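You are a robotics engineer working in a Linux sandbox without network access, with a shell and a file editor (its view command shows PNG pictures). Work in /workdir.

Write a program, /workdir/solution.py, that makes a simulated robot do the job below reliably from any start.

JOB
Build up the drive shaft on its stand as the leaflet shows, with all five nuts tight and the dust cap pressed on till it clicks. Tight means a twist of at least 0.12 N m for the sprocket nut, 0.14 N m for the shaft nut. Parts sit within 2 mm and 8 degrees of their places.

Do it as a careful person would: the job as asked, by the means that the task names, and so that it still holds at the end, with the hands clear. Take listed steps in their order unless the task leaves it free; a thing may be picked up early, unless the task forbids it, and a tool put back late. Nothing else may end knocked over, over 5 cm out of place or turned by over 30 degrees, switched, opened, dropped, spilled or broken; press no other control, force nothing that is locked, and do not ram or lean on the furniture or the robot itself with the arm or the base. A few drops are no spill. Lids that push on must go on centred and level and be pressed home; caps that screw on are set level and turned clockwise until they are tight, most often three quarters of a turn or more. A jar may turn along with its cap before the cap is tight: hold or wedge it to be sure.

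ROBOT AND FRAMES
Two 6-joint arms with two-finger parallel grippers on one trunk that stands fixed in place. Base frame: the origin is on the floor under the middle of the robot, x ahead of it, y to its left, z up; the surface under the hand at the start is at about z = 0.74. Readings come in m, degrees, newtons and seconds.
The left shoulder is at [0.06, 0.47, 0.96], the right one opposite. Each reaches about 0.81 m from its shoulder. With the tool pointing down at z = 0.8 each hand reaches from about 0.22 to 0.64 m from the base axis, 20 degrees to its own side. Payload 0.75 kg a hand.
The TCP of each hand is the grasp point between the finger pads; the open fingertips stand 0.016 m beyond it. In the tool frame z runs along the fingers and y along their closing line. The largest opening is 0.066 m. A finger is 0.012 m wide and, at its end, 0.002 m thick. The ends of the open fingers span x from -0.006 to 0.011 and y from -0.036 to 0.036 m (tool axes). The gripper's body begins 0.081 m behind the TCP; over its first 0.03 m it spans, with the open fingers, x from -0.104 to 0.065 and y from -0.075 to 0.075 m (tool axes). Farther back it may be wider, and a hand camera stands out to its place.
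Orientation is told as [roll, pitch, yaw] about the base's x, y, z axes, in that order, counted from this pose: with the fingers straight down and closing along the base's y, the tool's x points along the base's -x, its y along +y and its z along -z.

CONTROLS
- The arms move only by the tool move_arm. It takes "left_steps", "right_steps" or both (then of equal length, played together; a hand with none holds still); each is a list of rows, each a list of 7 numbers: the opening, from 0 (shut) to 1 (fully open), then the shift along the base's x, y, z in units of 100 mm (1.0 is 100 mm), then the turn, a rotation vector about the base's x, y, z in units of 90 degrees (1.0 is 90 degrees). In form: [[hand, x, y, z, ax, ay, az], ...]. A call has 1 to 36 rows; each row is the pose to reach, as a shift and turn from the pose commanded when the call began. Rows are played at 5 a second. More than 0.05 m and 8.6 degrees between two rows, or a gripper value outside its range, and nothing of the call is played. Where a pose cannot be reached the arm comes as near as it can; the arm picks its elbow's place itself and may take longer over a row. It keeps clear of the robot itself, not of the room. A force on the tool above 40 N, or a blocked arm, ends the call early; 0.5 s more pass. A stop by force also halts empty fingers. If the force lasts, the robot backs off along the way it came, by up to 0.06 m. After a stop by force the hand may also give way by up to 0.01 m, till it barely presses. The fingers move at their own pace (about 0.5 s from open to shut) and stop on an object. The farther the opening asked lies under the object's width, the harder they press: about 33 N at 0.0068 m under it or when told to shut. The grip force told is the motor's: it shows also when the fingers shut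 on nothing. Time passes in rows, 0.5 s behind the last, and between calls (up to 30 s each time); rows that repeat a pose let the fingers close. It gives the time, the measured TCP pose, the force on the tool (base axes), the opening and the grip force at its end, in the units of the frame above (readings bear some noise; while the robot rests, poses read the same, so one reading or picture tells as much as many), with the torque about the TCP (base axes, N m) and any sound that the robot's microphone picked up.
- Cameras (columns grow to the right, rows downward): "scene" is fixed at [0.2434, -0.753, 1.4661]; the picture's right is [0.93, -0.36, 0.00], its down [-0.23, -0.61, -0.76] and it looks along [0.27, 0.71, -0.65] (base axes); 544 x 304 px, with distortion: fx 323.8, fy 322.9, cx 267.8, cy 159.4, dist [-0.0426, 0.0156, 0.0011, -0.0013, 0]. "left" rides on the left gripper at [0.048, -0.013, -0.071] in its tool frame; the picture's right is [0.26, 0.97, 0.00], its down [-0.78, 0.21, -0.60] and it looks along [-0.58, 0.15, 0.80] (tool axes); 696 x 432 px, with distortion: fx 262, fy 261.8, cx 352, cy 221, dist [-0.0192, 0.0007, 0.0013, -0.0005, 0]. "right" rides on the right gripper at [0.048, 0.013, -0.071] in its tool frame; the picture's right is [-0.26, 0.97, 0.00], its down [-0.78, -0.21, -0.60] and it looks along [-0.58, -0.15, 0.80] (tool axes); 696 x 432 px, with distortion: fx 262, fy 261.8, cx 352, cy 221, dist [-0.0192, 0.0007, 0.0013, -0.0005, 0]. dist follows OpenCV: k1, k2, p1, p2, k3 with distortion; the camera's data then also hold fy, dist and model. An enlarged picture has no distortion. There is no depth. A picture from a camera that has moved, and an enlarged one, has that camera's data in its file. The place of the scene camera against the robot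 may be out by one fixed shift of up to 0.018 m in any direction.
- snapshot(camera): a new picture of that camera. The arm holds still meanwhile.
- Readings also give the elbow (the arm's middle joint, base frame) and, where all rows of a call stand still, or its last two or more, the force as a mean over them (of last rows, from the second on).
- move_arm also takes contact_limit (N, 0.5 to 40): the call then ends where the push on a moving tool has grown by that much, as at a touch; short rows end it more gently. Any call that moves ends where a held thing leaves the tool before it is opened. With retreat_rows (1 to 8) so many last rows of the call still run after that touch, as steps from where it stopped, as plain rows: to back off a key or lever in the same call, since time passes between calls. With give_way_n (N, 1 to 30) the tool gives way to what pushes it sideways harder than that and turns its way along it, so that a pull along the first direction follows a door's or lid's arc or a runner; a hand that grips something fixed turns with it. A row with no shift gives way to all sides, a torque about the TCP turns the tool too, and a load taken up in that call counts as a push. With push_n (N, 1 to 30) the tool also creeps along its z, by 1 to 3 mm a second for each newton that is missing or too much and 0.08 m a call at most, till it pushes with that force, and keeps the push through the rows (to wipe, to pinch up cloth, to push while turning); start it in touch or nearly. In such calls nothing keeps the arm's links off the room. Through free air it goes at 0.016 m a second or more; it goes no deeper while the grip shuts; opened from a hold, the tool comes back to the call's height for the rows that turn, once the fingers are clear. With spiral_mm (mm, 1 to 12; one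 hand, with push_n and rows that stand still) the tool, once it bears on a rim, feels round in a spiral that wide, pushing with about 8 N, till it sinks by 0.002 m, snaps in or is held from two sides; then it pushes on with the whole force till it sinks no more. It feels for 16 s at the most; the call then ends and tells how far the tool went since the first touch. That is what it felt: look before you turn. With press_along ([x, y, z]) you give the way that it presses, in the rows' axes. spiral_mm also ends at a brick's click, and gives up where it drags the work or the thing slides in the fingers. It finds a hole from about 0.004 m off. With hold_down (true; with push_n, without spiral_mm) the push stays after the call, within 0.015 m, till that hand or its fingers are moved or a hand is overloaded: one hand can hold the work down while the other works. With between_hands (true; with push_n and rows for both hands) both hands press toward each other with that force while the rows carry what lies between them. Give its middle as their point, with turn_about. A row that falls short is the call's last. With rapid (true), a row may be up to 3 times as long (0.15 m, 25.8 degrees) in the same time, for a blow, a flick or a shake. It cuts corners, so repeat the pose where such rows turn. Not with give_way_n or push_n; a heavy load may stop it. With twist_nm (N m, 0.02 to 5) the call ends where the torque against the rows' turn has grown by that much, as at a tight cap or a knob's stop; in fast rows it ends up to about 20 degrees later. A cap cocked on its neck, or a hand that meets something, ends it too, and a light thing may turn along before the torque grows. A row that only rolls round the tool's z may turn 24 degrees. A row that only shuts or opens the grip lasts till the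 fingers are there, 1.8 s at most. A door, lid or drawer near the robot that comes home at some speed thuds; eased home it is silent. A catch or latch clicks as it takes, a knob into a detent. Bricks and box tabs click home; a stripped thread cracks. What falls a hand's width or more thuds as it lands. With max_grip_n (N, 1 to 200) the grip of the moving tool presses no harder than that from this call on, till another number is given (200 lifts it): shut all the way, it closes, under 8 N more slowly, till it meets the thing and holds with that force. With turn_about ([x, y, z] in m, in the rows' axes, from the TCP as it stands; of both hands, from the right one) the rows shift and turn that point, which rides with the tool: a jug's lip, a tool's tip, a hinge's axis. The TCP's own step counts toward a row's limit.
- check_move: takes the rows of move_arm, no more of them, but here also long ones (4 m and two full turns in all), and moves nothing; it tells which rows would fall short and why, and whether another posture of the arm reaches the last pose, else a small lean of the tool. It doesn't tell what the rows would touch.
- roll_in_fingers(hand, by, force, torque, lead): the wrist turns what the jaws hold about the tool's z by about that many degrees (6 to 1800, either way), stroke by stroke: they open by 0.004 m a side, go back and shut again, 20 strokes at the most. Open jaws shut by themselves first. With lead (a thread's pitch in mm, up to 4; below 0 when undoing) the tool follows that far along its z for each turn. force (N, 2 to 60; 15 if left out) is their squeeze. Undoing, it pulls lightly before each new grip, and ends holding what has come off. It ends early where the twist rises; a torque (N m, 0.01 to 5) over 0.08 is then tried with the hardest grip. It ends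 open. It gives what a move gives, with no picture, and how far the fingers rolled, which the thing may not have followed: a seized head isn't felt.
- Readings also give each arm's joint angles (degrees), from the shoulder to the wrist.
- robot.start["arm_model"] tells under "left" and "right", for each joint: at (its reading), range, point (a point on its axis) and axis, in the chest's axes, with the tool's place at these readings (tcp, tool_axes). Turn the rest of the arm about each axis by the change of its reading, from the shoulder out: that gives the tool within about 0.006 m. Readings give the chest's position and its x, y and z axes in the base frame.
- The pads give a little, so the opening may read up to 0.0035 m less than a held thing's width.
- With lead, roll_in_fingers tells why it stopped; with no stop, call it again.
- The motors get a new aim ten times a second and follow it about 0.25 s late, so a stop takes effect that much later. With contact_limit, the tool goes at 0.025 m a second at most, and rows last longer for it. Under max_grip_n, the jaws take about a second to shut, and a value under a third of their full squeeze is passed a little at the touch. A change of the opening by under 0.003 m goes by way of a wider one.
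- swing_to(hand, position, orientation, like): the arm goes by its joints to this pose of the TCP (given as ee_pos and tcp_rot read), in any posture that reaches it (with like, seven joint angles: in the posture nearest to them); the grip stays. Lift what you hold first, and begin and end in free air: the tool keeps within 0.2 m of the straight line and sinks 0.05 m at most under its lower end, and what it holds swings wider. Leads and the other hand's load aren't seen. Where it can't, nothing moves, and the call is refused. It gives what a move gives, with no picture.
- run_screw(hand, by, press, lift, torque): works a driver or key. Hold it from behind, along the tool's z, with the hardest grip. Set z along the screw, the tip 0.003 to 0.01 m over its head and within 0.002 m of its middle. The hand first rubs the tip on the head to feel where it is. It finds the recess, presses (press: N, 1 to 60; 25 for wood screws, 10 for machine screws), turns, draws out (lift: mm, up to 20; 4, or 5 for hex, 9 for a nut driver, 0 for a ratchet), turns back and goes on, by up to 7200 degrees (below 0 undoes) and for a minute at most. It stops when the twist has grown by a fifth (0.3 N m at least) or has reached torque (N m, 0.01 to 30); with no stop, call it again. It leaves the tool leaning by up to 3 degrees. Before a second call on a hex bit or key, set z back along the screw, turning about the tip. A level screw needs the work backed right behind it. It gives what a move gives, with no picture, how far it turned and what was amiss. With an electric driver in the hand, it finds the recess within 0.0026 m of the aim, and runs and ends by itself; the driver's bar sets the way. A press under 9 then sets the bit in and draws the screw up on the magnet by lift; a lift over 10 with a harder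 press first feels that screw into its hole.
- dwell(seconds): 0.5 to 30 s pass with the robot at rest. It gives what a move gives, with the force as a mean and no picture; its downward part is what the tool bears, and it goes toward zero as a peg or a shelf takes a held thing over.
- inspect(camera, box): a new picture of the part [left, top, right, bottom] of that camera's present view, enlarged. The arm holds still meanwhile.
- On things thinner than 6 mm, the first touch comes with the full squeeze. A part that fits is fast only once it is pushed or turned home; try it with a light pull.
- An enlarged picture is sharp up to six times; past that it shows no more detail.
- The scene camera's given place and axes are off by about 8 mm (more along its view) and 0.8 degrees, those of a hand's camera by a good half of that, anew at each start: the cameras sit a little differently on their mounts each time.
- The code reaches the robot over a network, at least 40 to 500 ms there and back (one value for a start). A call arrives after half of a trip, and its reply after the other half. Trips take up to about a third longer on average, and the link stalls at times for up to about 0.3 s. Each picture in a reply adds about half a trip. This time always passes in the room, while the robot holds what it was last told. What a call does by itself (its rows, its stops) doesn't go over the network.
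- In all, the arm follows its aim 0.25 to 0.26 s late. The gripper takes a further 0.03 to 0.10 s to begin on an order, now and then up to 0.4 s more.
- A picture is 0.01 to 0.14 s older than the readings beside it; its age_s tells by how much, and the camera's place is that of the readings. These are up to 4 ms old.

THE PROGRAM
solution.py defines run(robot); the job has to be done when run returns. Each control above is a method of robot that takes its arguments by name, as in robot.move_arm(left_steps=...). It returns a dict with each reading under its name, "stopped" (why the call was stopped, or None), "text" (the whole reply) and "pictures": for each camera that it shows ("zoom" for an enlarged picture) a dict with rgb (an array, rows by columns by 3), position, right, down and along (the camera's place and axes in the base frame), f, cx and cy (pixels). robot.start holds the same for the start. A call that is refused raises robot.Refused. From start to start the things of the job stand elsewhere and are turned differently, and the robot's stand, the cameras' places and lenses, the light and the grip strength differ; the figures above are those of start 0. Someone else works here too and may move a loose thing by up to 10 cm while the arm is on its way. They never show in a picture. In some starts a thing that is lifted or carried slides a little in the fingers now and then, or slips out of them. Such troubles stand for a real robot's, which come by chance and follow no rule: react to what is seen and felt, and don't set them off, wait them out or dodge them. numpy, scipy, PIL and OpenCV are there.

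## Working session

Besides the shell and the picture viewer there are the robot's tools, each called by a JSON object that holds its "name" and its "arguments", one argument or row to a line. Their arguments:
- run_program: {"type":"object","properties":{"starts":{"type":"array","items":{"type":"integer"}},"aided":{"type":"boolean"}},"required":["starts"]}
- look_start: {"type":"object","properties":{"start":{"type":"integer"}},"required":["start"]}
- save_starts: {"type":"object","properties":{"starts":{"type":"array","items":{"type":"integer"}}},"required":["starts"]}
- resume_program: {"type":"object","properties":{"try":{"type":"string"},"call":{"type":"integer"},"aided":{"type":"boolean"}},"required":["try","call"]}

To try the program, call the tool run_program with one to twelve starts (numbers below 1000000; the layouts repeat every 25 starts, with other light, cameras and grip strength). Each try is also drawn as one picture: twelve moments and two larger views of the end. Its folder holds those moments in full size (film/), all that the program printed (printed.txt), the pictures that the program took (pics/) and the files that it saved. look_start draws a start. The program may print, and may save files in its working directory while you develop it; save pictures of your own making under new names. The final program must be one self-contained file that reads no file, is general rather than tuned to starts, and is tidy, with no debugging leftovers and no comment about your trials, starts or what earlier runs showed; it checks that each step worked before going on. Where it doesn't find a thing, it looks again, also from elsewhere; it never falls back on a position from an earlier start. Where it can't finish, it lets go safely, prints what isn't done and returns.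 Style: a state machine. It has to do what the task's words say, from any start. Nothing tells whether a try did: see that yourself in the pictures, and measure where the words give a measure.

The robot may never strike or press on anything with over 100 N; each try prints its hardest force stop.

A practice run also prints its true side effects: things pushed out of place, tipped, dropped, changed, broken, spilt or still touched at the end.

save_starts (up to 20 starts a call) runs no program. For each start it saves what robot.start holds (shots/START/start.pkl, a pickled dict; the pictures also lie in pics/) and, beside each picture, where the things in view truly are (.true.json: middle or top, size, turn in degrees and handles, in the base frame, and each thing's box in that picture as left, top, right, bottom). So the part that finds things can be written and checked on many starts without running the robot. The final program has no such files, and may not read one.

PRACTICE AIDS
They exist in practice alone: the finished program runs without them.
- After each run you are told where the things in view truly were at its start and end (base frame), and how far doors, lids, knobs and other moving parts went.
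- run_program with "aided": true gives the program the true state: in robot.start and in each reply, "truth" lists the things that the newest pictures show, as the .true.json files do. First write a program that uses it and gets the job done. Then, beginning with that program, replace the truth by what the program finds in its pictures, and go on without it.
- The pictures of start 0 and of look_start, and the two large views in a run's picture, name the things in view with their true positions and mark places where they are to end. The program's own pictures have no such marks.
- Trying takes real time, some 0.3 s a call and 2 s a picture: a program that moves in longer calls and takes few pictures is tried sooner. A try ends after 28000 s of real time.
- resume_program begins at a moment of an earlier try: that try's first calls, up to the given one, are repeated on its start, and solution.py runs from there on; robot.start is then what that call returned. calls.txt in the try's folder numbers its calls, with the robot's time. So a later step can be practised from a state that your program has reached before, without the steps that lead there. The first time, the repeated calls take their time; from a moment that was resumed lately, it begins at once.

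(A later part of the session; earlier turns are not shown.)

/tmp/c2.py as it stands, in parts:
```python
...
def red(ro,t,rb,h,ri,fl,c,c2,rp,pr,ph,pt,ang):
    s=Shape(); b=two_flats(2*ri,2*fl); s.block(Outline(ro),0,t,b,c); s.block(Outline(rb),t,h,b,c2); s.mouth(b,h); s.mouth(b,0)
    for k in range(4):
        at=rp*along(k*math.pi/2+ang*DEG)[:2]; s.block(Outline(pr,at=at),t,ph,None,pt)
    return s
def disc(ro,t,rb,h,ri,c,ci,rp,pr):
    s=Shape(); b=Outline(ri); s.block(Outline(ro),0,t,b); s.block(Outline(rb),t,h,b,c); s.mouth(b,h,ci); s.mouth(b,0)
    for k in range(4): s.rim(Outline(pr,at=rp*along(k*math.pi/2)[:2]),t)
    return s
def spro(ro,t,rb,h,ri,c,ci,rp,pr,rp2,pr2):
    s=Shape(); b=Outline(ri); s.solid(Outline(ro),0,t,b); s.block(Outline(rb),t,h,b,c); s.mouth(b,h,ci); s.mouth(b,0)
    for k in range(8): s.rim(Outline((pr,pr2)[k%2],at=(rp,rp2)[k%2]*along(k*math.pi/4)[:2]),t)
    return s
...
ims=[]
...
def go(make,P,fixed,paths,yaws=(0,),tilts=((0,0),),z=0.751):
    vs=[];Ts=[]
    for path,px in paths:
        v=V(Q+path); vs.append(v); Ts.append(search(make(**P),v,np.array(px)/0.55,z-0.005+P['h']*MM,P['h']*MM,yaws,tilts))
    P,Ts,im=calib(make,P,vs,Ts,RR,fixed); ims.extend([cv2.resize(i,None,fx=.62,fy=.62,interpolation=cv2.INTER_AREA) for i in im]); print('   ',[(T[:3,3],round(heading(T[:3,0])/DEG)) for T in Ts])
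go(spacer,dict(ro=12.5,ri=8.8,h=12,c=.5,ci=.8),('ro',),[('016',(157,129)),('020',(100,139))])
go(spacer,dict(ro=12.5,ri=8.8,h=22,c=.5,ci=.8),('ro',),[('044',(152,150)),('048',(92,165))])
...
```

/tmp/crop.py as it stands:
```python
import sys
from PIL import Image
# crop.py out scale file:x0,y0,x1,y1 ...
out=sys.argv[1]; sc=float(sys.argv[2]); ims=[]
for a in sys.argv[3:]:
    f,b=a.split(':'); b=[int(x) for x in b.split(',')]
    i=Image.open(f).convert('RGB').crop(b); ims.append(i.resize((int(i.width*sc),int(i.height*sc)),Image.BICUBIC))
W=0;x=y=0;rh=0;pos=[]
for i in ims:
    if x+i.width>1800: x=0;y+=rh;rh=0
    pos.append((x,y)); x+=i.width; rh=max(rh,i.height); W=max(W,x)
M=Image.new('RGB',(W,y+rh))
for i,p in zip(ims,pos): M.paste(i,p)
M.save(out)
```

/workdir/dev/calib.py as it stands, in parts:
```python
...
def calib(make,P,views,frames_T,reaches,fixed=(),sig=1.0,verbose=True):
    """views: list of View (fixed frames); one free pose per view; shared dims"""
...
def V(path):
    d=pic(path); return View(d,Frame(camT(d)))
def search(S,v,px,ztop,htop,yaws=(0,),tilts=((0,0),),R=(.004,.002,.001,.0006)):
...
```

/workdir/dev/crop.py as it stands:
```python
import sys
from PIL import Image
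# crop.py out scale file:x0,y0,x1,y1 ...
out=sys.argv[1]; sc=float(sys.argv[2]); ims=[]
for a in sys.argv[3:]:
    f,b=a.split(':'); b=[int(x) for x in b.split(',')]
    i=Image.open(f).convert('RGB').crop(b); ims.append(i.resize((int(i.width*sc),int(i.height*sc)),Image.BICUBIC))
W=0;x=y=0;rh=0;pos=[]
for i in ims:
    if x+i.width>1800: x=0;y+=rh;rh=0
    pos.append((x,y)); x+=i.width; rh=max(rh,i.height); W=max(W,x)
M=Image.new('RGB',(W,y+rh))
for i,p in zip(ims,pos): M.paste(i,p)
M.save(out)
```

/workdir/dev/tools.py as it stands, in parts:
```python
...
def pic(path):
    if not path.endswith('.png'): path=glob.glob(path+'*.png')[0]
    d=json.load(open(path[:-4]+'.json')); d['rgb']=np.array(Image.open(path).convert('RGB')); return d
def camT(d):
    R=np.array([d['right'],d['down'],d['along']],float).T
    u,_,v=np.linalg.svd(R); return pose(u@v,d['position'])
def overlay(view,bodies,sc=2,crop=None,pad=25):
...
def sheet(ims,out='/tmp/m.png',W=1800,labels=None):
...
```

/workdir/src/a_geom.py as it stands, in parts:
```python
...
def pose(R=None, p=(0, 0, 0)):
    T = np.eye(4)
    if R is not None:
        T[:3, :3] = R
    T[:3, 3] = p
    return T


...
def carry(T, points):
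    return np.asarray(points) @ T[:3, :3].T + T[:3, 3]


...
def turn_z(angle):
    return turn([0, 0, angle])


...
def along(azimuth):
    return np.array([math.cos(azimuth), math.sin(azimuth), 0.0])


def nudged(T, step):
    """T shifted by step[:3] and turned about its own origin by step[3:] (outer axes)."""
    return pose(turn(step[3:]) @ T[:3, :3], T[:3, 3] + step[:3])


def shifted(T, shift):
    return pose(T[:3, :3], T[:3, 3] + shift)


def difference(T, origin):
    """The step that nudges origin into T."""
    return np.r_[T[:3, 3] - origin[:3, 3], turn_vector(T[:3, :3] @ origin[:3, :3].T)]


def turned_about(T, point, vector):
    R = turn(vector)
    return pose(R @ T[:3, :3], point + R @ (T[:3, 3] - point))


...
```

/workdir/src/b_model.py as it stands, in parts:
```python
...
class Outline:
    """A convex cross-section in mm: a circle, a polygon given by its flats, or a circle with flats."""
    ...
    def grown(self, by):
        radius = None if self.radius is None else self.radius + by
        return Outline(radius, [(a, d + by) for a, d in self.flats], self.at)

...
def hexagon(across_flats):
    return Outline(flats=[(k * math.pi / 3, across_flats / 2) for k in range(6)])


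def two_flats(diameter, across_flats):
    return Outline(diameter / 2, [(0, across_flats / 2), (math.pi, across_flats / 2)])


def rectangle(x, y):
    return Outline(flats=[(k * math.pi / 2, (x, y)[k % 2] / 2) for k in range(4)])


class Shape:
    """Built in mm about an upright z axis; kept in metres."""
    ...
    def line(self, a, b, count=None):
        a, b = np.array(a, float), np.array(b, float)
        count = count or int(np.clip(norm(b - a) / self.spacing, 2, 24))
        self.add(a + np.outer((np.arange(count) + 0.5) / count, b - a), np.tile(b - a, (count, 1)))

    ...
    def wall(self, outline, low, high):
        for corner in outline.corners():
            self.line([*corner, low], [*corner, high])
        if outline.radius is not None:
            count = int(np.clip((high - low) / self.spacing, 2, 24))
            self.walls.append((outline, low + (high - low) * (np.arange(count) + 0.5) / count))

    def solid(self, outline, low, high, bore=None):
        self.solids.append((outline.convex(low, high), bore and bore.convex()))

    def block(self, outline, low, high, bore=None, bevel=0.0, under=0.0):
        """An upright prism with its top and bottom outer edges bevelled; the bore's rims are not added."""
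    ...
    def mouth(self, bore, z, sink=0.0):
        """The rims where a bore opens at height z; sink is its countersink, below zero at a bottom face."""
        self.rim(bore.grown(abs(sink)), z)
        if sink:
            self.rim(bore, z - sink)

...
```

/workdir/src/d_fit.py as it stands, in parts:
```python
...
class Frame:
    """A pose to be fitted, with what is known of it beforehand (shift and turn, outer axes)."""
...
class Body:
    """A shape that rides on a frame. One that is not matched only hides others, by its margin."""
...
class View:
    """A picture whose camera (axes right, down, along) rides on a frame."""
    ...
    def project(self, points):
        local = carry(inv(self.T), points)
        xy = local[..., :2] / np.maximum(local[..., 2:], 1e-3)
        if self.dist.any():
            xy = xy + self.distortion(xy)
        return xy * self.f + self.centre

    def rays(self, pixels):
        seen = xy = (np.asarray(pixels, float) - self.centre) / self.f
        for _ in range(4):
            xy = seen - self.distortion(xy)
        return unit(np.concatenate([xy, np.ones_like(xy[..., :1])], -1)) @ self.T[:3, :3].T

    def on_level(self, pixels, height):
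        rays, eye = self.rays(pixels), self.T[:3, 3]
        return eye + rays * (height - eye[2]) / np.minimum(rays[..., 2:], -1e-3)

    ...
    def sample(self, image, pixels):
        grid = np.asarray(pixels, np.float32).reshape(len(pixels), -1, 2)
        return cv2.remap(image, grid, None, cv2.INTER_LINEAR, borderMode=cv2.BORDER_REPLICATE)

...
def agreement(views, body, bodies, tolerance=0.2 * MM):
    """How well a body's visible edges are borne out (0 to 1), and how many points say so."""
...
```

View /tmp/m.png

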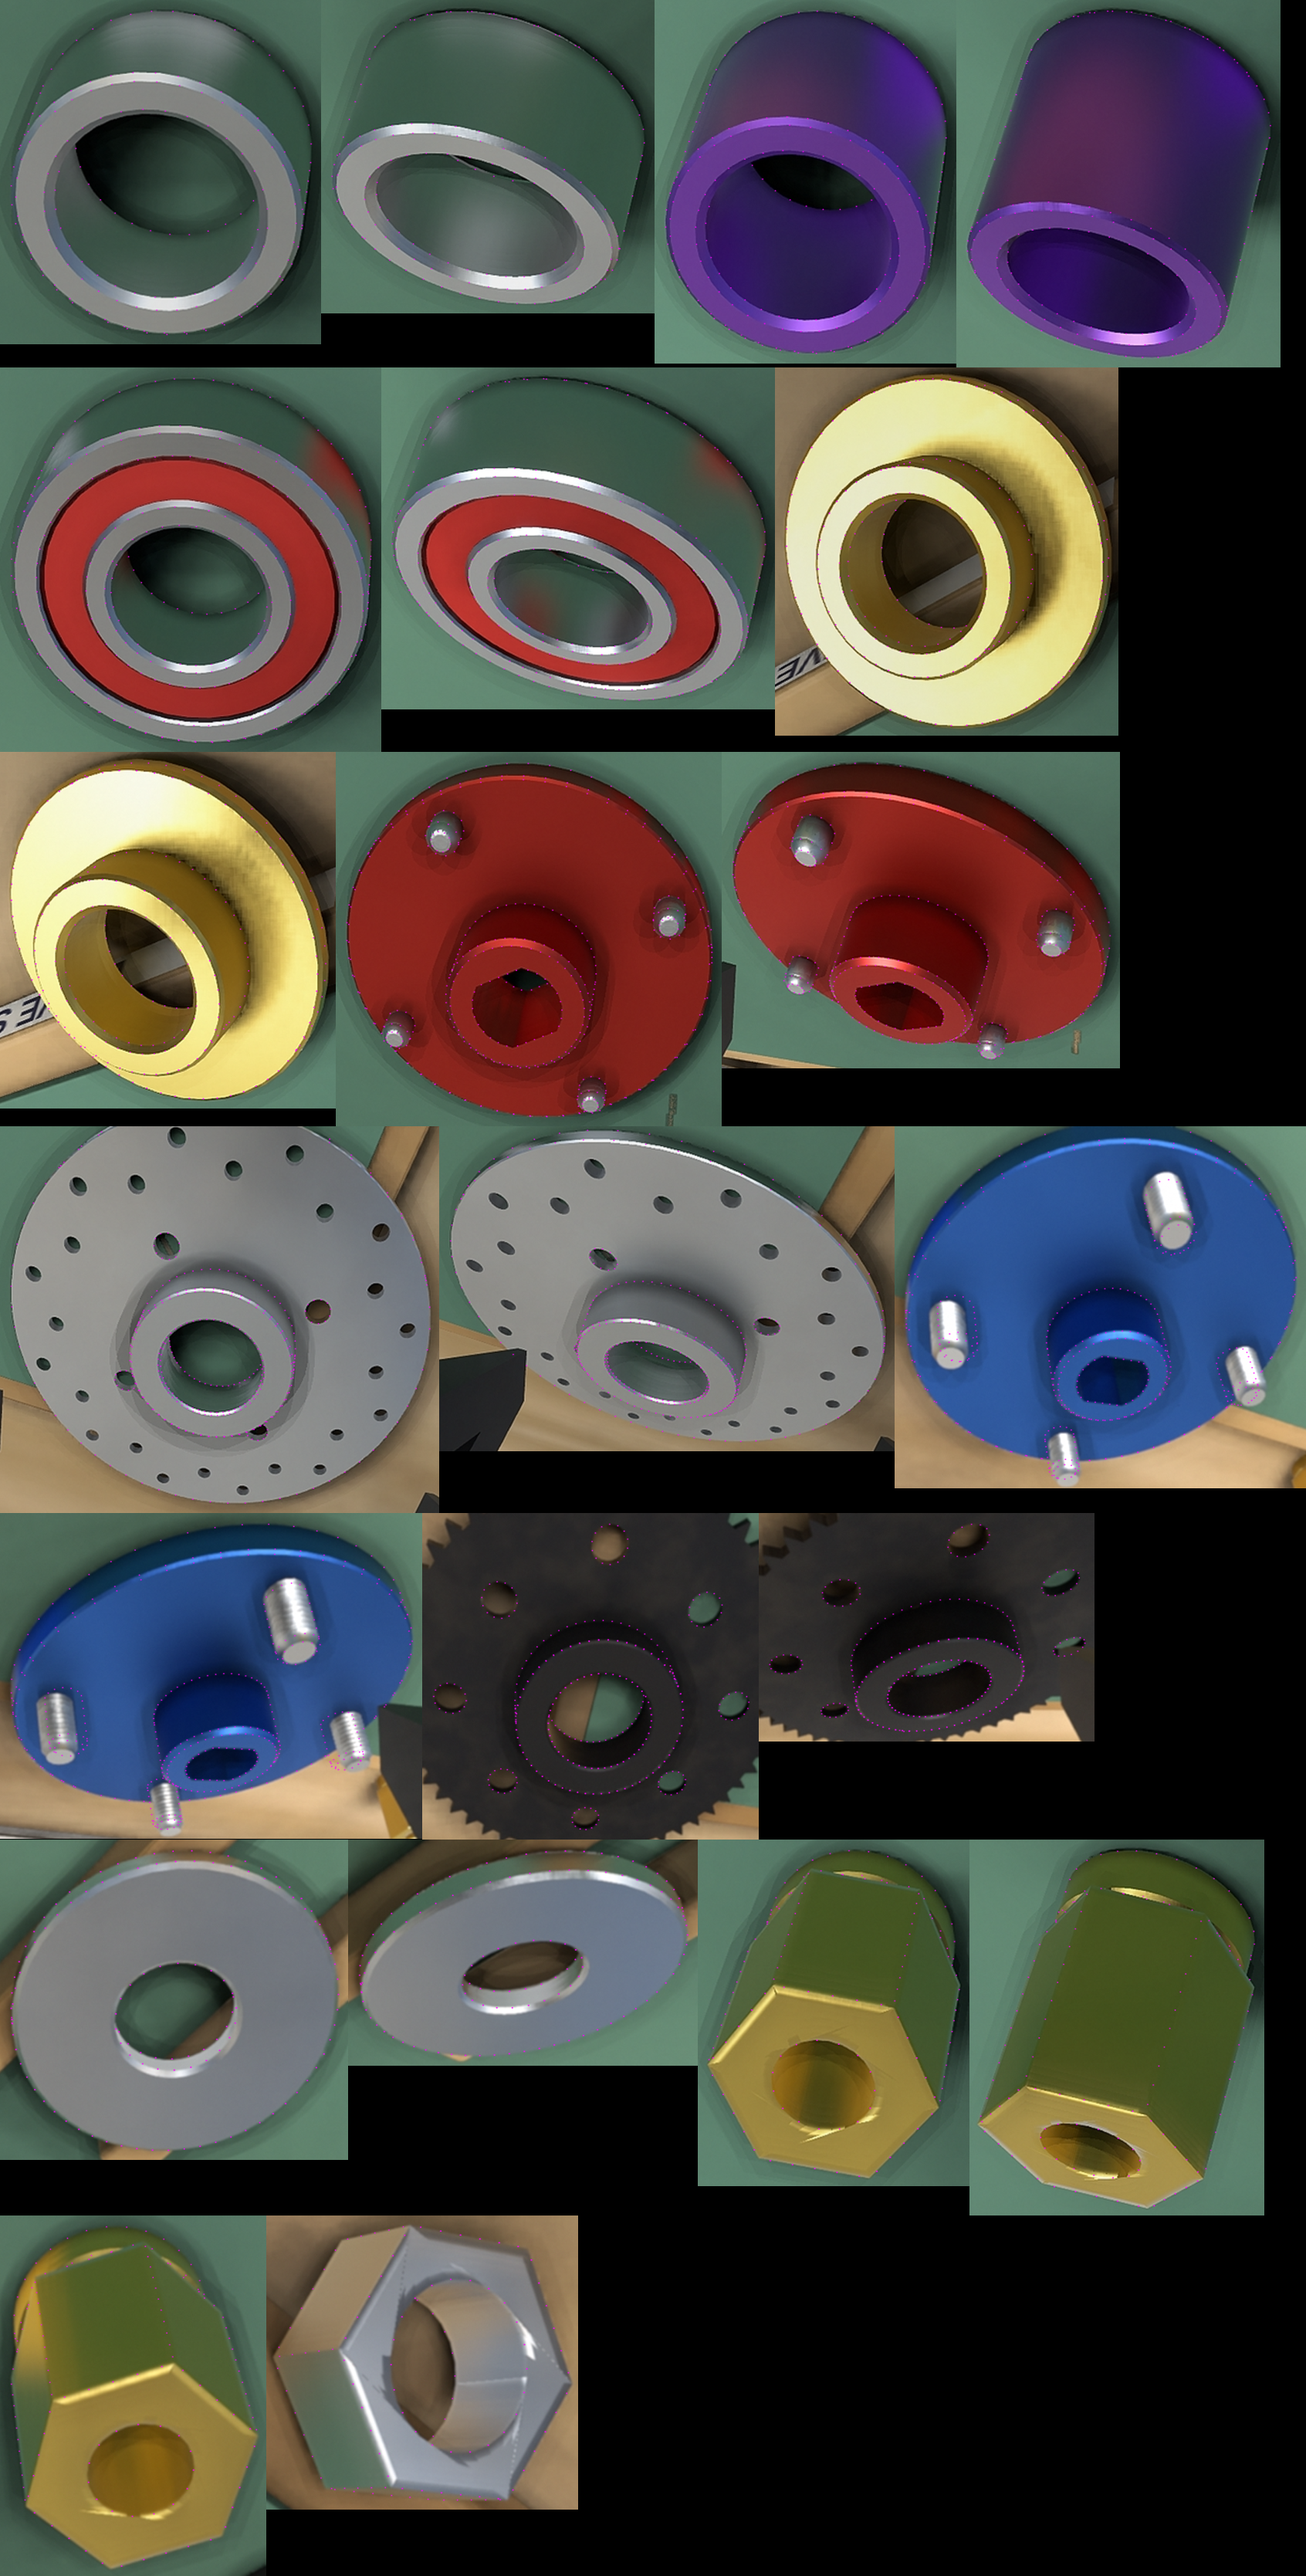

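```bash
cd /workdir; python3 - <<'E'
s=open('/tmp/c2.py').read()
s=s[:s.index('go(spacer,dict(ro=12.5')]
s=s.replace("s.block(Outline(ro),0,t,b,c); s.block(Outline(rb),t,h,b,c2)","s.block(Outline(ro),0,t,b,c,c); s.block(Outline(rb),t,h,b,c2)")
s+='''
def disc2(ro,t,rb,h,ri,c,ci,rp,pr,v1,v2,vr,a1,a2):
    s=disc(ro,t,rb,h,ri,c,ci,rp,pr)
    for k in range(12):
        s.rim(Outline(vr,at=v1*along((k*30+a1)*DEG)[:2]),t); s.rim(Outline(vr,at=v2*along((k*30+a2)*DEG)[:2]),t)
    return s
go(red,dict(ro=37,t=7,rb=14,h=22,ri=8.7,fl=7.25,c=.5,c2=1,rp=31,pr=3,ph=13.5,pt=1.2,ang=0.01),('ro',),[('025',(180,133)),('029',(146,137))],yaws=(18,25))
go(red,dict(ro=47,t=7,rb=14,h=22,ri=8.7,fl=7.25,c=.5,c2=1,rp=38,pr=4,ph=20.5,pt=.8,ang=0.01),('ro',),[('074',(205,131)),('077',(222,133))],yaws=(5,12,19))
go(spro,dict(ro=55,t=3,rb=23,h=15,ri=14.3,c=.01,ci=.01,rp=38,pr=4.5,rp2=41,pr2=4.5),('ro','rp','c','ci'),[('083',(190,123)),('086',(215,123))],yaws=(49,54))
v=V(Q+'035'); P=dict(ro=60,t=3,rb=23,h=15,ri=14.3,c=.5,ci=.6,rp=31,pr=3.4)
T=search(disc(**P),v,np.array((189,124))/.55,.761,.015,(35,))
def rect(v,T,z,R=65,k=4):
    g=np.arange(-R,R,1/k); X,Y=np.meshgrid(g,-g); return v.sample(v.rgb,v.project(carry(T,np.dstack([X,Y,0*X+z])*MM)))
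im=rect(v,T,3); g=cv2.GaussianBlur(im[...,0],(0,0),1)
n,l,st,c=cv2.connectedComponentsWithStats((g<0.72*cv2.medianBlur(g,61)).astype(np.uint8))
for k in range(1,n):
    x,y=c[k][0]/4-65,65-c[k][1]/4
    if 120<st[k,4]<700: print(round(math.hypot(x,y),1),round(math.degrees(math.atan2(y,x)),1),round((st[k,4]/math.pi)**.5/4,2),end=' | ')
go(disc,P,('rp',),[('035',(189,124)),('038',(164,127))],yaws=(35,42))
v=V(Q+'083'); P=dict(ro=55,t=3,rb=23,h=15,ri=14.3,c=.01,ci=.01,rp=38,pr=4.5,rp2=41,pr2=4.5)
T=search(spro(**P),v,np.array((190,123))/.55,.761,.015,(49,54)); im2=rect(v,T,3)
a=np.arange(1440)*math.pi/720; r=np.arange(48,62,.1)
pol=v.sample(v.rgb,v.project(carry(T,np.dstack([np.outer(r,np.cos(a)),np.outer(r,np.sin(a)),np.full((len(r),1440),3)])*MM)))
dark=pol[...,1]<70; prof=48+dark.sum(0)*.1; F=np.fft.rfft(np.clip(prof,50,60)); k=np.argmax(abs(F[20:]))+20; print('teeth',k,'phase',np.angle(F[k]),np.percentile(prof,[5,20,50,80,90]))
sheet([im,im2,pol[:,:700]]+ims[2:4])
'''
open('/tmp/c3.py','w').write(s)
E
python3 /tmp/c3.py
```

```text
{'t': (7.08, 0.07), 'rb': (14.0, 0.02), 'h': (21.91, 0.08), 'ri': (8.69, 0.05), 'fl': (7.27, 0.07), 'c': (0.48, 0.03), 'c2': (1.02, 0.03), 'rp': (31.05, 0.04), 'pr': (2.99, 0.03), 'ph': (13.5, 0.09), 'pt': (1.2, 0.05), 'ang': (0.1, 0.82)} [0.68, 0.68]
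    [(array([0.551, 0.259, 0.746]), 18), (array([0.547, 0.248, 0.747]), 18)]
{'t': (7.0, 0.09), 'rb': (14.01, 0.03), 'h': (21.83, 0.09), 'ri': (8.52, 0.06), 'fl': (7.08, 0.11), 'c': (0.58, 0.04), 'c2': (1.06, 0.04), 'rp': (38.06, 0.04), 'pr': (3.96, 0.02), 'ph': (21.11, 0.1), 'pt': (0.94, 0.05), 'ang': (-0.03, 0.91)} [0.6, 0.55]
    [(array([ 0.607, -0.052,  0.746]), 8), (array([ 0.604, -0.045,  0.746]), 9)]
{'t': (2.62, 0.14), 'rb': (23.09, 0.05), 'h': (14.22, 0.14), 'ri': (14.28, 0.04), 'pr': (4.43, 0.05), 'rp2': (41.02, 0.09), 'pr2': (4.46, 0.05)} [0.54, 0.54]
    [(array([ 0.592, -0.245,  0.748]), 49), (array([ 0.587, -0.228,  0.747]), 52)]
65.8 110.8 2.6 | 62.1 121.0 2.04 | 54.2 105.2 2.16 | 54.0 75.4 1.98 | 67.5 137.0 2.66 | 47.2 90.5 1.97 | 47.5 120.4 1.94 | 47.0 60.3 2.03 | 54.6 135.2 1.97 | 54.0 45.3 2.06 | 31.2 90.4 3.35 | 47.5 150.0 2.05 | 47.0 30.2 2.09 | 54.3 164.9 2.13 | 54.0 15.1 2.11 | 31.5 179.8 3.25 | 31.6 -0.4 3.13 | 62.5 -179.8 2.17 | 47.3 179.9 2.1 | 19.9 -35.8 2.81 | 47.0 -0.0 2.13 | 23.4 -143.6 3.67 | 54.2 -165.1 2.13 | 54.1 -15.0 2.13 | 47.2 -150.1 2.13 | 47.1 -30.0 2.13 | 31.0 -89.7 3.5 | 54.2 -135.1 2.14 | 54.2 -45.1 2.17 | 47.2 -120.1 2.15 | 47.1 -60.1 2.13 | 47.2 -90.0 2.13 | 54.3 -105.0 2.21 | 54.3 -75.0 2.07 | 61.7 -100.7 2.44 | {'ro': (59.9, 0.15), 't': (2.72, 0.11), 'rb': (22.97, 0.06), 'h': (14.97, 0.11), 'ri': (14.29, 0.06), 'c': (0.53, 0.05), 'ci': (0.62, 0.05), 'pr': (3.45, 0.06)} [0.64, 0.58]
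    [(array([0.589, 0.44 , 0.746]), 35), (array([0.589, 0.428, 0.747]), 35)]
teeth 56 phase 3.1199498863870834 [54.695 55.2   56.7   58.5   60.9  ]
```

View /tmp/m.png

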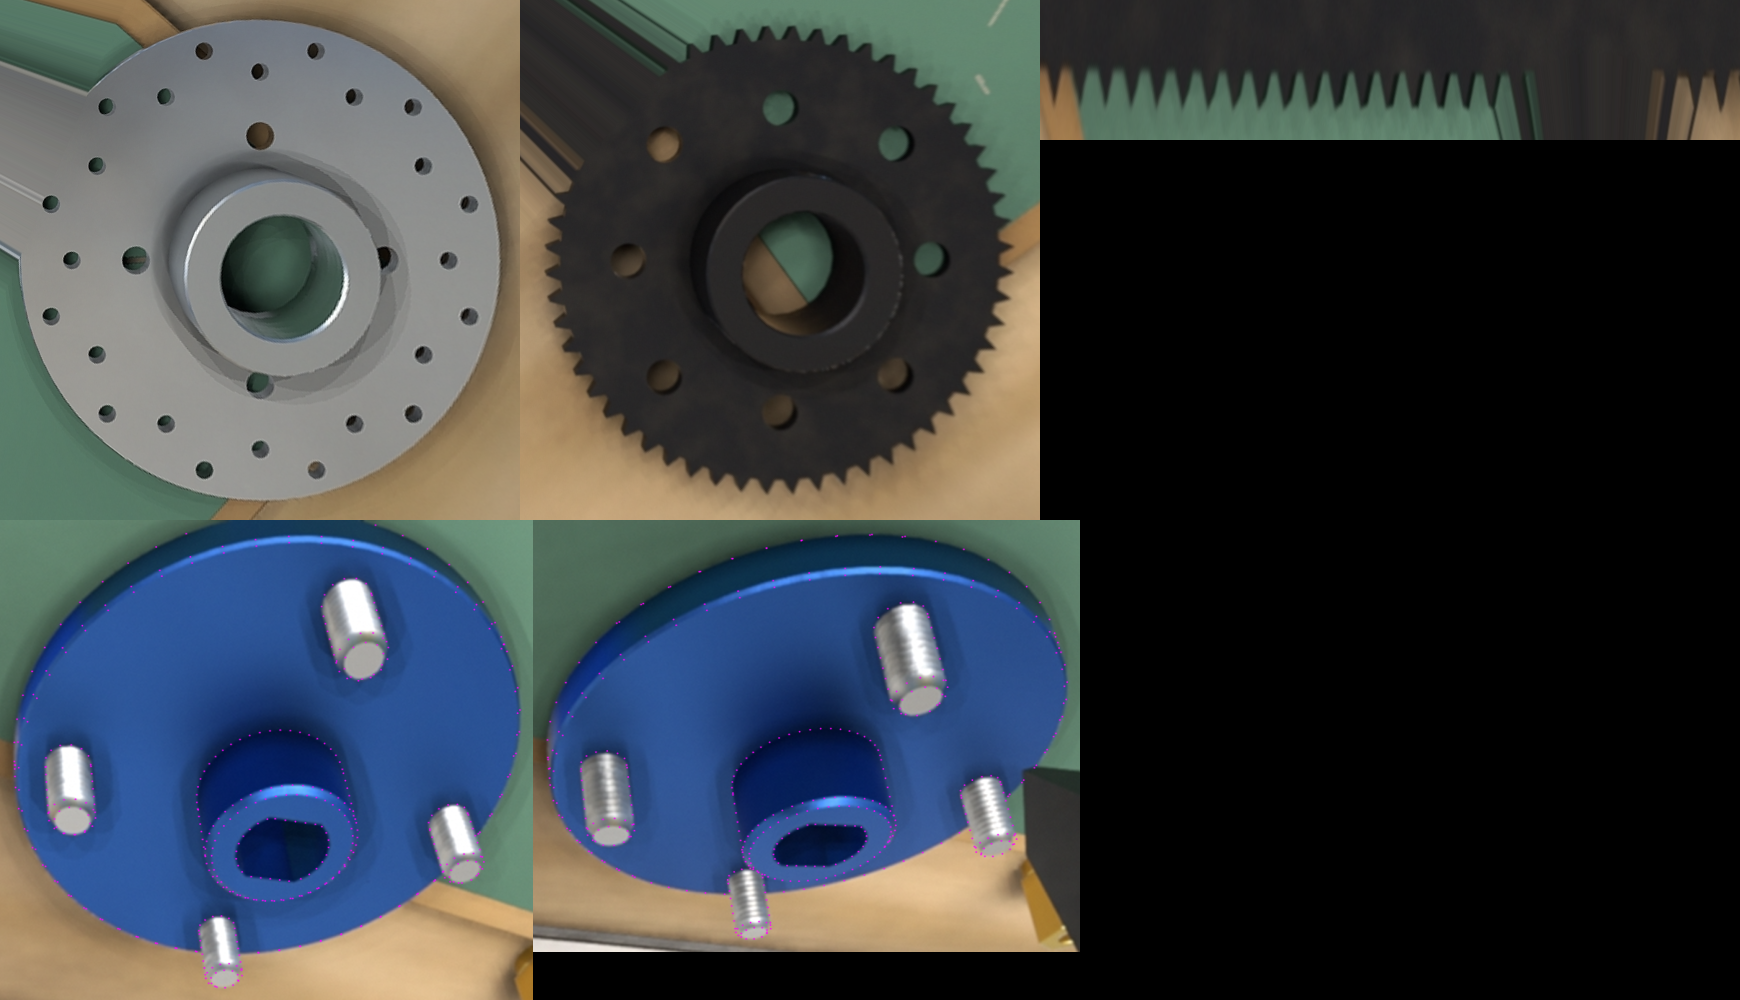

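```bash
cd /workdir; cat > src/c_parts.py <<'E'


# ----------------------------------------------------------------------------
# The parts of the drive shaft (mm; each stands on z = 0, its axis along z)
# ----------------------------------------------------------------------------

def ring_shape(radius, height, bore, bevel, sink, spacing=1.8):
    shape, hole = Shape(spacing), Outline(bore)
    shape.block(Outline(radius), 0, height, hole, bevel, bevel)
    shape.mouth(hole, height, sink)
    shape.mouth(hole, 0, -sink)
    return shape


def bearing_shape():
    shape = ring_shape(20, 12, 8.8, 0.5, 0.6, 2.5)
    for radius, z in itertools.product((11.5, 17.1), (0, 12)):
        shape.rim(Outline(radius), z)
    shape.rim(Outline(16.4), 11.6)
    return shape


def clamp_shape():
    shape, hole = Shape(2.2), Outline(9.0)
    shape.block(Outline(22), 0, 3, hole)
    shape.block(Outline(12.8), 3, 12, hole)
    shape.mouth(hole, 12, 0.8)
    shape.mouth(hole, 0)
    return shape


def around(radius, count, first=0.0):
    return [radius * along(first + 2 * math.pi * k / count)[:2] for k in range(count)]


def hub_shape(radius, pin_circle, pin_radius, pin_top, pin_bevel):
    shape, hole = Shape(2.2), two_flats(17.4, 14.5)
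    shape.block(Outline(radius), 0, 7, hole, 0.5, 0.5)
    shape.block(Outline(14), 7, 22, hole, 1.0)
    shape.mouth(hole, 22)
    shape.mouth(hole, 0)
    for at in around(pin_circle, 4):
        shape.block(Outline(pin_radius, at=at), 7, pin_top, None, pin_bevel)
    return shape


def wheel_shape(holes, bevel):
    shape, hole = Shape(2.8), Outline(14.3)
    shape.block(Outline(23), 3, 15, hole, bevel)
    shape.mouth(hole, 15, bevel)
    shape.mouth(hole, 0)
    for radius, at in holes:
        shape.rim(Outline(radius, at=at), 3)
    return shape


def disc_shape():
    vents = around(47.1, 12) + around(54.2, 12, 15 * DEG)
    shape = wheel_shape([(3.45, at) for at in around(31, 4)] + [(2.15, at) for at in vents], 0.55)
    shape.block(Outline(60), 0, 3, Outline(14.3))
    return shape


def sprocket_shape():
    shape = wheel_shape([(4.45, at) for at in around(38, 4) + around(41, 4, 45 * DEG)], 0.0)
    shape.solid(Outline(55), 0, 3, Outline(14.3))
    pitch = 2 * math.pi / 56
    for gap, side in itertools.product(np.arange(56) * pitch, (-1, 1)):
        shape.line(54.9 * along(gap + side * 0.11 * pitch) + 3 * UP,
                   58.6 * along(gap + side * 0.44 * pitch) + 3 * UP, 1)
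    return shape


def nut_shape(across_flats, height, bore, collar=0.0):
    shape, hole = Shape(1.5), Outline(bore)
    shape.block(hexagon(across_flats), collar, height, hole)
    if collar:
        shape.block(Outline(9), 0, collar, hole)
    shape.mouth(hole, height)
    shape.mouth(hole, 0)
    return shape
E
cat > /tmp/c4.py <<'E'
exec(open('/workdir/dev/calib.py').read())
SH={'ball bearing':bearing_shape(),'short spacer':ring_shape(12.5,12,8.8,.5,.8),'long spacer':ring_shape(12.5,22,8.8,.5,.8),'clamp plate':clamp_shape(),'red disc hub':hub_shape(37,31,3,13.5,1.2),'blue sprocket hub':hub_shape(47,38,4,21,1),'brake disc':disc_shape(),'chain sprocket':sprocket_shape(),'sprocket nut':nut_shape(17.3,25,4.4,4.6),'shaft washer':ring_shape(17,3,6.4,.4,0),'shaft nut':nut_shape(19,10,6.4)}
def truth(s):
    T={}
    for c in ('scene','left','right'):
        for t in json.load(open(f'/workdir/shots/{s}/pics/000_{c}.true.json'))['things']: T[(t['name'],tuple(t['centre']))]=t
    return list(T.values())
def flat_bodies(s):
    W=Frame(np.eye(4)); out=[]
    for t in truth(s):
        if t['tilt']==0:
            y=t['yaw']+(90 if 'hub' in t['name'] or 'nut' in t['name'] else 0)
            z=0.7405 if t['foot_top_z'][0]<0.745 else 0.751 if t['foot_top_z'][0]<0.755 else 0.759
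            out.append(Body(SH[t['name']],W,pose(turn_z(y*DEG),t['centre'][:2]+[z])))
    return out
if __name__=='__main__':
    B=flat_bodies(1); Q='runs/006_start1/pics/'; ims=[]; cams={}
    for p,h in (('004','l'),('011','l'),('029','r')):
        d=pic(Q+p); T0=camT(d); best=None
        e=np.array([.02,.04,6.5*DEG]) * [1,-1,1] if h=='l' else np.array([.06,.035,3.5*DEG])
        for k in range(12):
            T=turned_about(T0,T0[:3,3]+T0[:3,2]*.087,e+np.random.randn(3)*.012*(k>0)); f=Frame(T,.01,.05); v=View(d,f)
            fit([v],B,(.012,.008,.005,.003,.002,.001)); a=np.mean([agreement([v],b,B)[0] for b in B])
            if best is None or a>best[0]: best=(a,v)
        v=best[1]; print(p,best[0],difference(v.T,T0)*[1e3,1e3,1e3,57.3,57.3,57.3]); cams[p]=v.T; ims.append(overlay(v,B,1.2))
    pickle.dump(cams,open('/tmp/cams.pkl','wb')); sheet(ims)
E
python3 /tmp/c4.py
```

```text
004 0.07000993527639975 [-12.703   2.975   2.241   0.166  -1.875   7.404]
011 0.06115475398223403 [-5.477 -7.547  4.039  1.326 -1.593  5.899]
029 0.05639296847728201 [-10.759 -10.303  -4.286   5.695   1.959   1.8  ]
```

View /tmp/m.png

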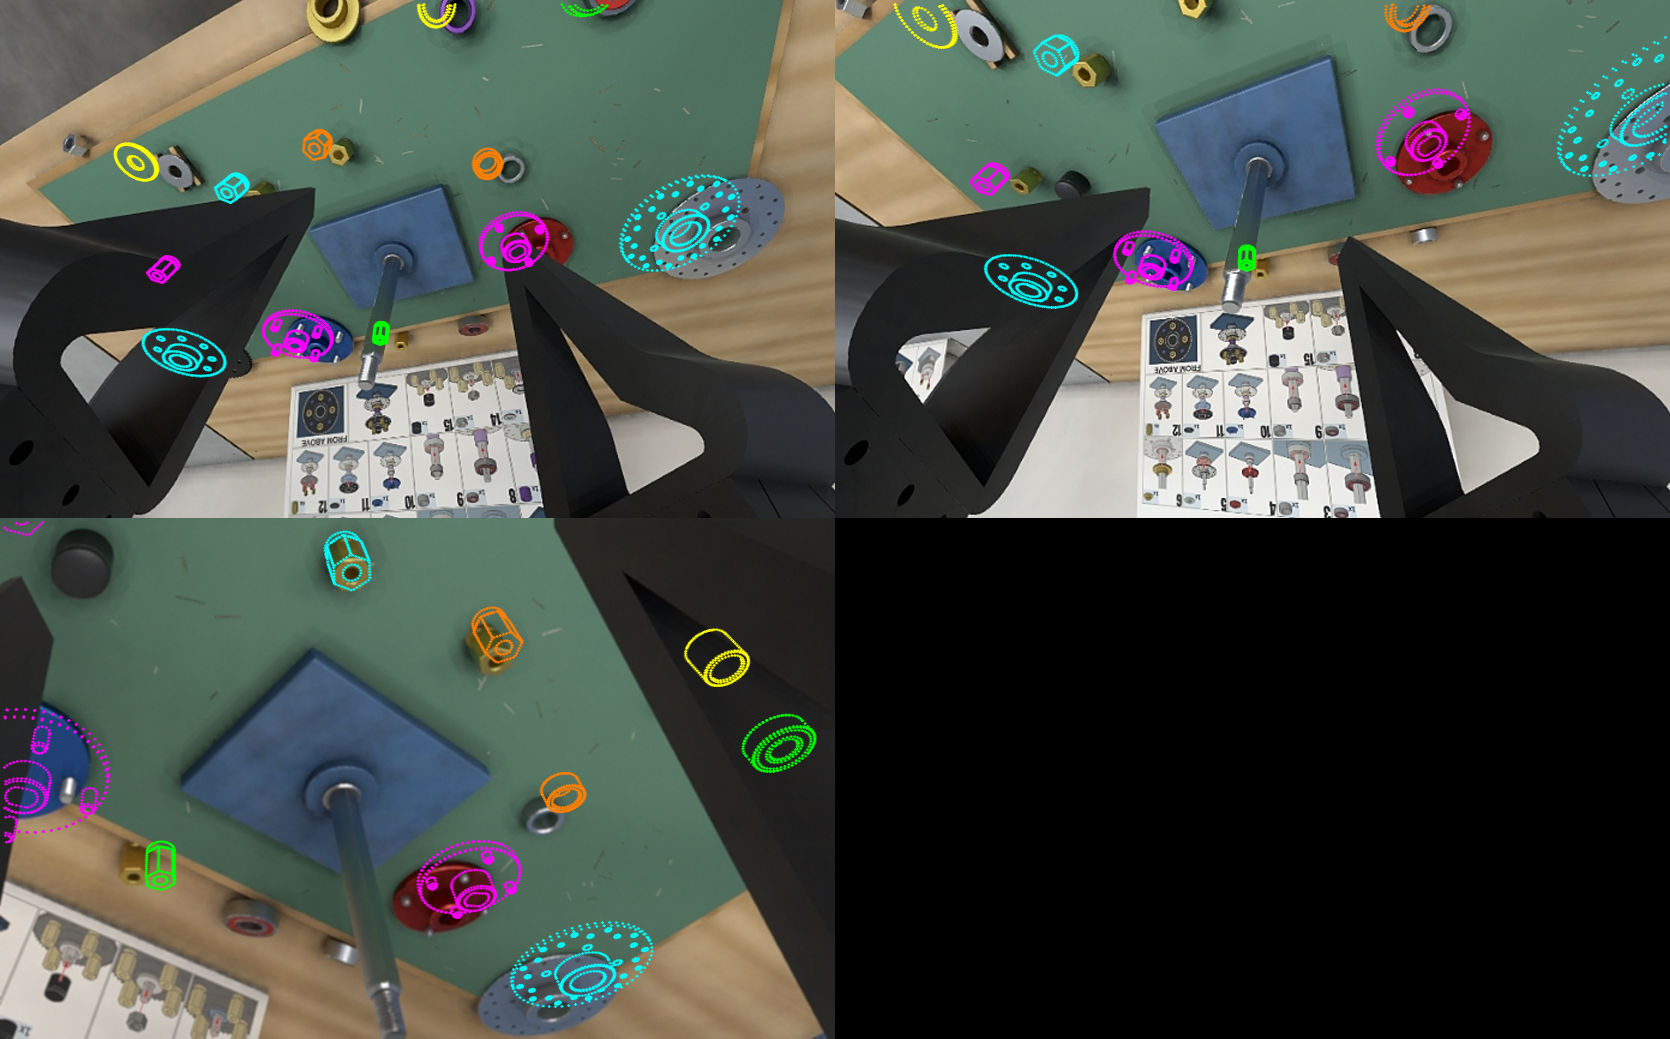

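```bash
cd /workdir; cat > /tmp/c5.py <<'E'
__name__='x'
exec(open('/tmp/c4.py').read())
from scipy.optimize import least_squares
B=flat_bodies(1); Q='runs/006_start1/pics/'; ims=[]; cams={}
wa,n1,sp,di,n2,ls,n3,n4,re=(.34,-.059,.762),(.379,.11,.776),(.446,.25,.763),(.584,.44,.766),(.641,.06,.765),(.319,.237,.773),(.389,.012,.776),(.447,-.129,.776),(.545,.261,.773)
C={'004':((0,0),[(176,172,wa),(341,155,n1),(511,170,sp),(727,240,di),(402,343,n2),(458,16,ls)]),
'011':((835,0),[(980,35,wa),(1089,74,n3),(1020,182,n4),(1430,33,sp),(1451,171,re),(1261,272,n2)]),
'029':((0,518),[(351,577,n3),(490,658,n1),(543,820,sp),(450,920,re),(557,1015,di),(133,876,n2)])}
for p,(o,L) in C.items():
    d=pic(Q+p); T0=camT(d); f=Frame(T0,.01,.05); v=View(d,f)
    uv=(np.array([l[:2] for l in L])-o)/1.2; P=np.array([l[2] for l in L])
    def r(x): f.T=nudged(T0,x); return np.r_[(v.project(P)-uv).ravel(),x[:3]/.01]
    r(least_squares(r,np.zeros(6)).x); f.prior=f.T.copy()
    fit([v],B,(.003,.002,.001,.001)); a=np.mean([agreement([v],b,B)[0] for b in B])
    print(p,a,difference(v.T,T0)*[1e3,1e3,1e3,57.3,57.3,57.3]); cams[p]=v.T
pickle.dump(cams,open('/tmp/cams.pkl','wb'))
vs={p:View(pic(Q+p),Frame(T)) for p,T in cams.items()}
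def tri(obs):
    A=np.zeros((3,3));b=np.zeros(3)
    for p,px in obs:
        v=vs[p]; r=v.rays((np.array(px,float)-C[p][0])/1.2); M=np.eye(3)-np.outer(r,r); A+=M; b+=M@v.T[:3,3]
    return np.linalg.solve(A,b)
print('tip',tri([('004',(366,383)),('011',(1232,304)),('029',(391,1030))]))
print('c1',tri([('004',(311,231)),('011',(1156,122)),('029',(314,655))]))
print('c2',tri([('004',(443,188)),('011',(1334,59)),('029',(490,778))]))
print('c3',tri([('004',(473,284)),('011',(1354,201))]))
print('c4',tri([('004',(355,308)),('011',(1209,226)),('029',(183,789))]))
print('foot',tri([('004',(394,262)),('011',(1260,168)),('029',(343,797))]))
print('cap',tri([('011',(1069,189)),('029',(80,572))]))
for p,px in (('004',(40,184)),('004',(751,222))): print(vs[p].on_level(np.array(px)/1.2,.751))
E
python3 /tmp/c5.py; R=runs/006_start1/pics;  python3 dev/crop.py /tmp/m.png 4 $R/029_zoom.png:235,180,335,280 $R/011_left.png:315,100,395,180 runs/004_start1/pics/017_zoom.png:190,175,270,255 runs/004_start1/pics/014_zoom.png:435,225,510,305 runs/007_start1/pics/111_zoom.png:560,20,640,130
```

```text
004 0.41054821640167943 [-6.226  3.501  4.977 -2.518  1.408  5.28 ]
011 0.3536900241080614 [-6.363  4.697  4.817 -3.151  1.853  5.144]
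029 0.2001217258162329 [ 2.835 -9.794  1.325  3.976  2.502  6.062]
tip [0.501 0.111 0.922]
c1 [0.442 0.037 0.763]
c2 [0.442 0.187 0.764]
c3 [0.563 0.184 0.767]
c4 [0.553 0.035 0.77 ]
foot [0.5   0.112 0.777]
cap [ 0.47  -0.088  0.768]
[ 0.298 -0.229  0.751]
[0.583 0.474 0.751]
```

View /tmp/m.png

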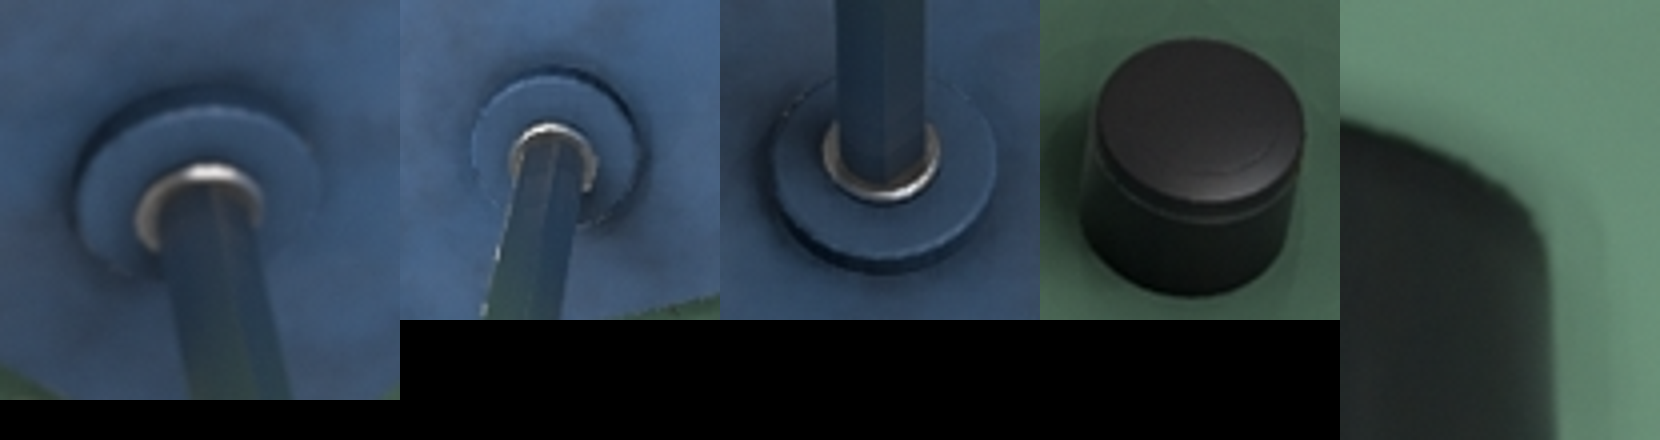

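```bash
cd /workdir; cat > /tmp/c6.py <<'E'
exec(open('/workdir/dev/calib.py').read())
cams=pickle.load(open('/tmp/cams.pkl','rb')); Q='runs/006_start1/pics/'
def stand(lx,ly,t,c,rb,hb,cb,rc,hc,cc,rs,fl,z1,z2,g,rt,z3,z4,r4):
    s=Shape(1.5); s.block(rectangle(lx,ly),0,t,None,c); s.block(Outline(rb),t,hb,None,cb); s.block(Outline(rc),hb,hc,None,cc)
    o=Outline(rs,[(math.pi/2*FL,fl),(math.pi/2*FL+math.pi,fl)])
    s.wall(o,hc,z1); s.solid(o,hc,z1); s.rim(o,z1); s.rim(o.grown(-g),z2); s.solid(o.grown(-g),z1,z2)
    s.wall(Outline(rt),z2,z3); s.solid(Outline(rt),z2,z3); s.rim(Outline(r4),z4); s.solid(Outline(r4),z3,z4)
    return s
P=dict(lx=120,ly=150,t=12,c=1,rb=23,hb=18,cb=.6,rc=11.5,hc=23,cc=.8,rs=8.5,fl=7,z1=145,z2=148,g=1.2,rt=5.9,z3=169,z4=171,r4=4.9)
T=pose(None,(.501,.111,.751))
def zoomview(p,wide):
    d=pic(Q+p); w=pic(Q+wide); return View(d,Frame(cams[wide]@inv(camT(w))@camT(d)))
for FL in (0,1):
    vs=[zoomview('011','011'),zoomview('012','011'),zoomview('005','004'),zoomview('029','029'),zoomview('019','011'),zoomview('025','011')]
    Ts=[]
    for k,v in enumerate(vs):
        S=stand(**P); f=Frame(T,.005,.02); b=Body(S,f)
        if k>=4:
            tip=np.array([(372,247),(348,317)][k-4],float); top=carry(T,[0,0,.171]); r=v.rays(tip); eye=v.T[:3,3]
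            f=Frame(shifted(T,eye+r*((top-eye)@r)-top),.005,.02); b=Body(S,f)
        fit([v],[b],(.004,.003,.002,.001)); Ts.append(f.T)
    P2,Ts,im=calib(stand,P,vs,Ts,(.001,.001,.001,.001,.0007,.0007,.0005,.0005,.0004),('ly',))
    if FL==0: ims=im
    else: ims=ims[4:]+[cv2.resize(i,None,fx=.7,fy=.7) for i in (im[0],im[3])]+im[4:]
sheet([i[-700:] for i in ims])
E
python3 /tmp/c6.py
```

```text
{'lx': (119.83, 0.18), 't': (10.54, 0.27), 'c': (0.07, 0.09), 'rb': (21.89, 0.08), 'hb': (18.42, 0.29), 'cb': (-0.07, 0.11), 'rc': (11.51, 0.08), 'hc': (22.16, 0.31), 'cc': (0.01, 0.11), 'rs': (8.38, 0.03), 'fl': (6.82, 0.04), 'z1': (147.36, 0.4), 'z2': (149.55, 0.4), 'g': (1.67, 0.05), 'rt': (5.87, 0.03), 'z3': (169.0, 1.0), 'z4': (170.43, 0.4), 'r4': (4.91, 0.04)} [0.55, 0.53, 0.51, 0.51, 0.58, 0.6]
{'lx': (119.76, 0.18), 't': (10.56, 0.27), 'c': (0.07, 0.09), 'rb': (21.87, 0.08), 'hb': (18.42, 0.29), 'cb': (-0.07, 0.11), 'rc': (11.48, 0.08), 'hc': (22.15, 0.31), 'cc': (0.0, 0.11), 'rs': (8.45, 0.03), 'fl': (8.26, 0.04), 'z1': (147.3, 0.4), 'z2': (149.5, 0.4), 'g': (1.71, 0.05), 'rt': (5.88, 0.03), 'z3': (169.0, 1.0), 'z4': (170.38, 0.4), 'r4': (4.93, 0.04)} [0.54, 0.53, 0.49, 0.49, 0.52, 0.56]
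```

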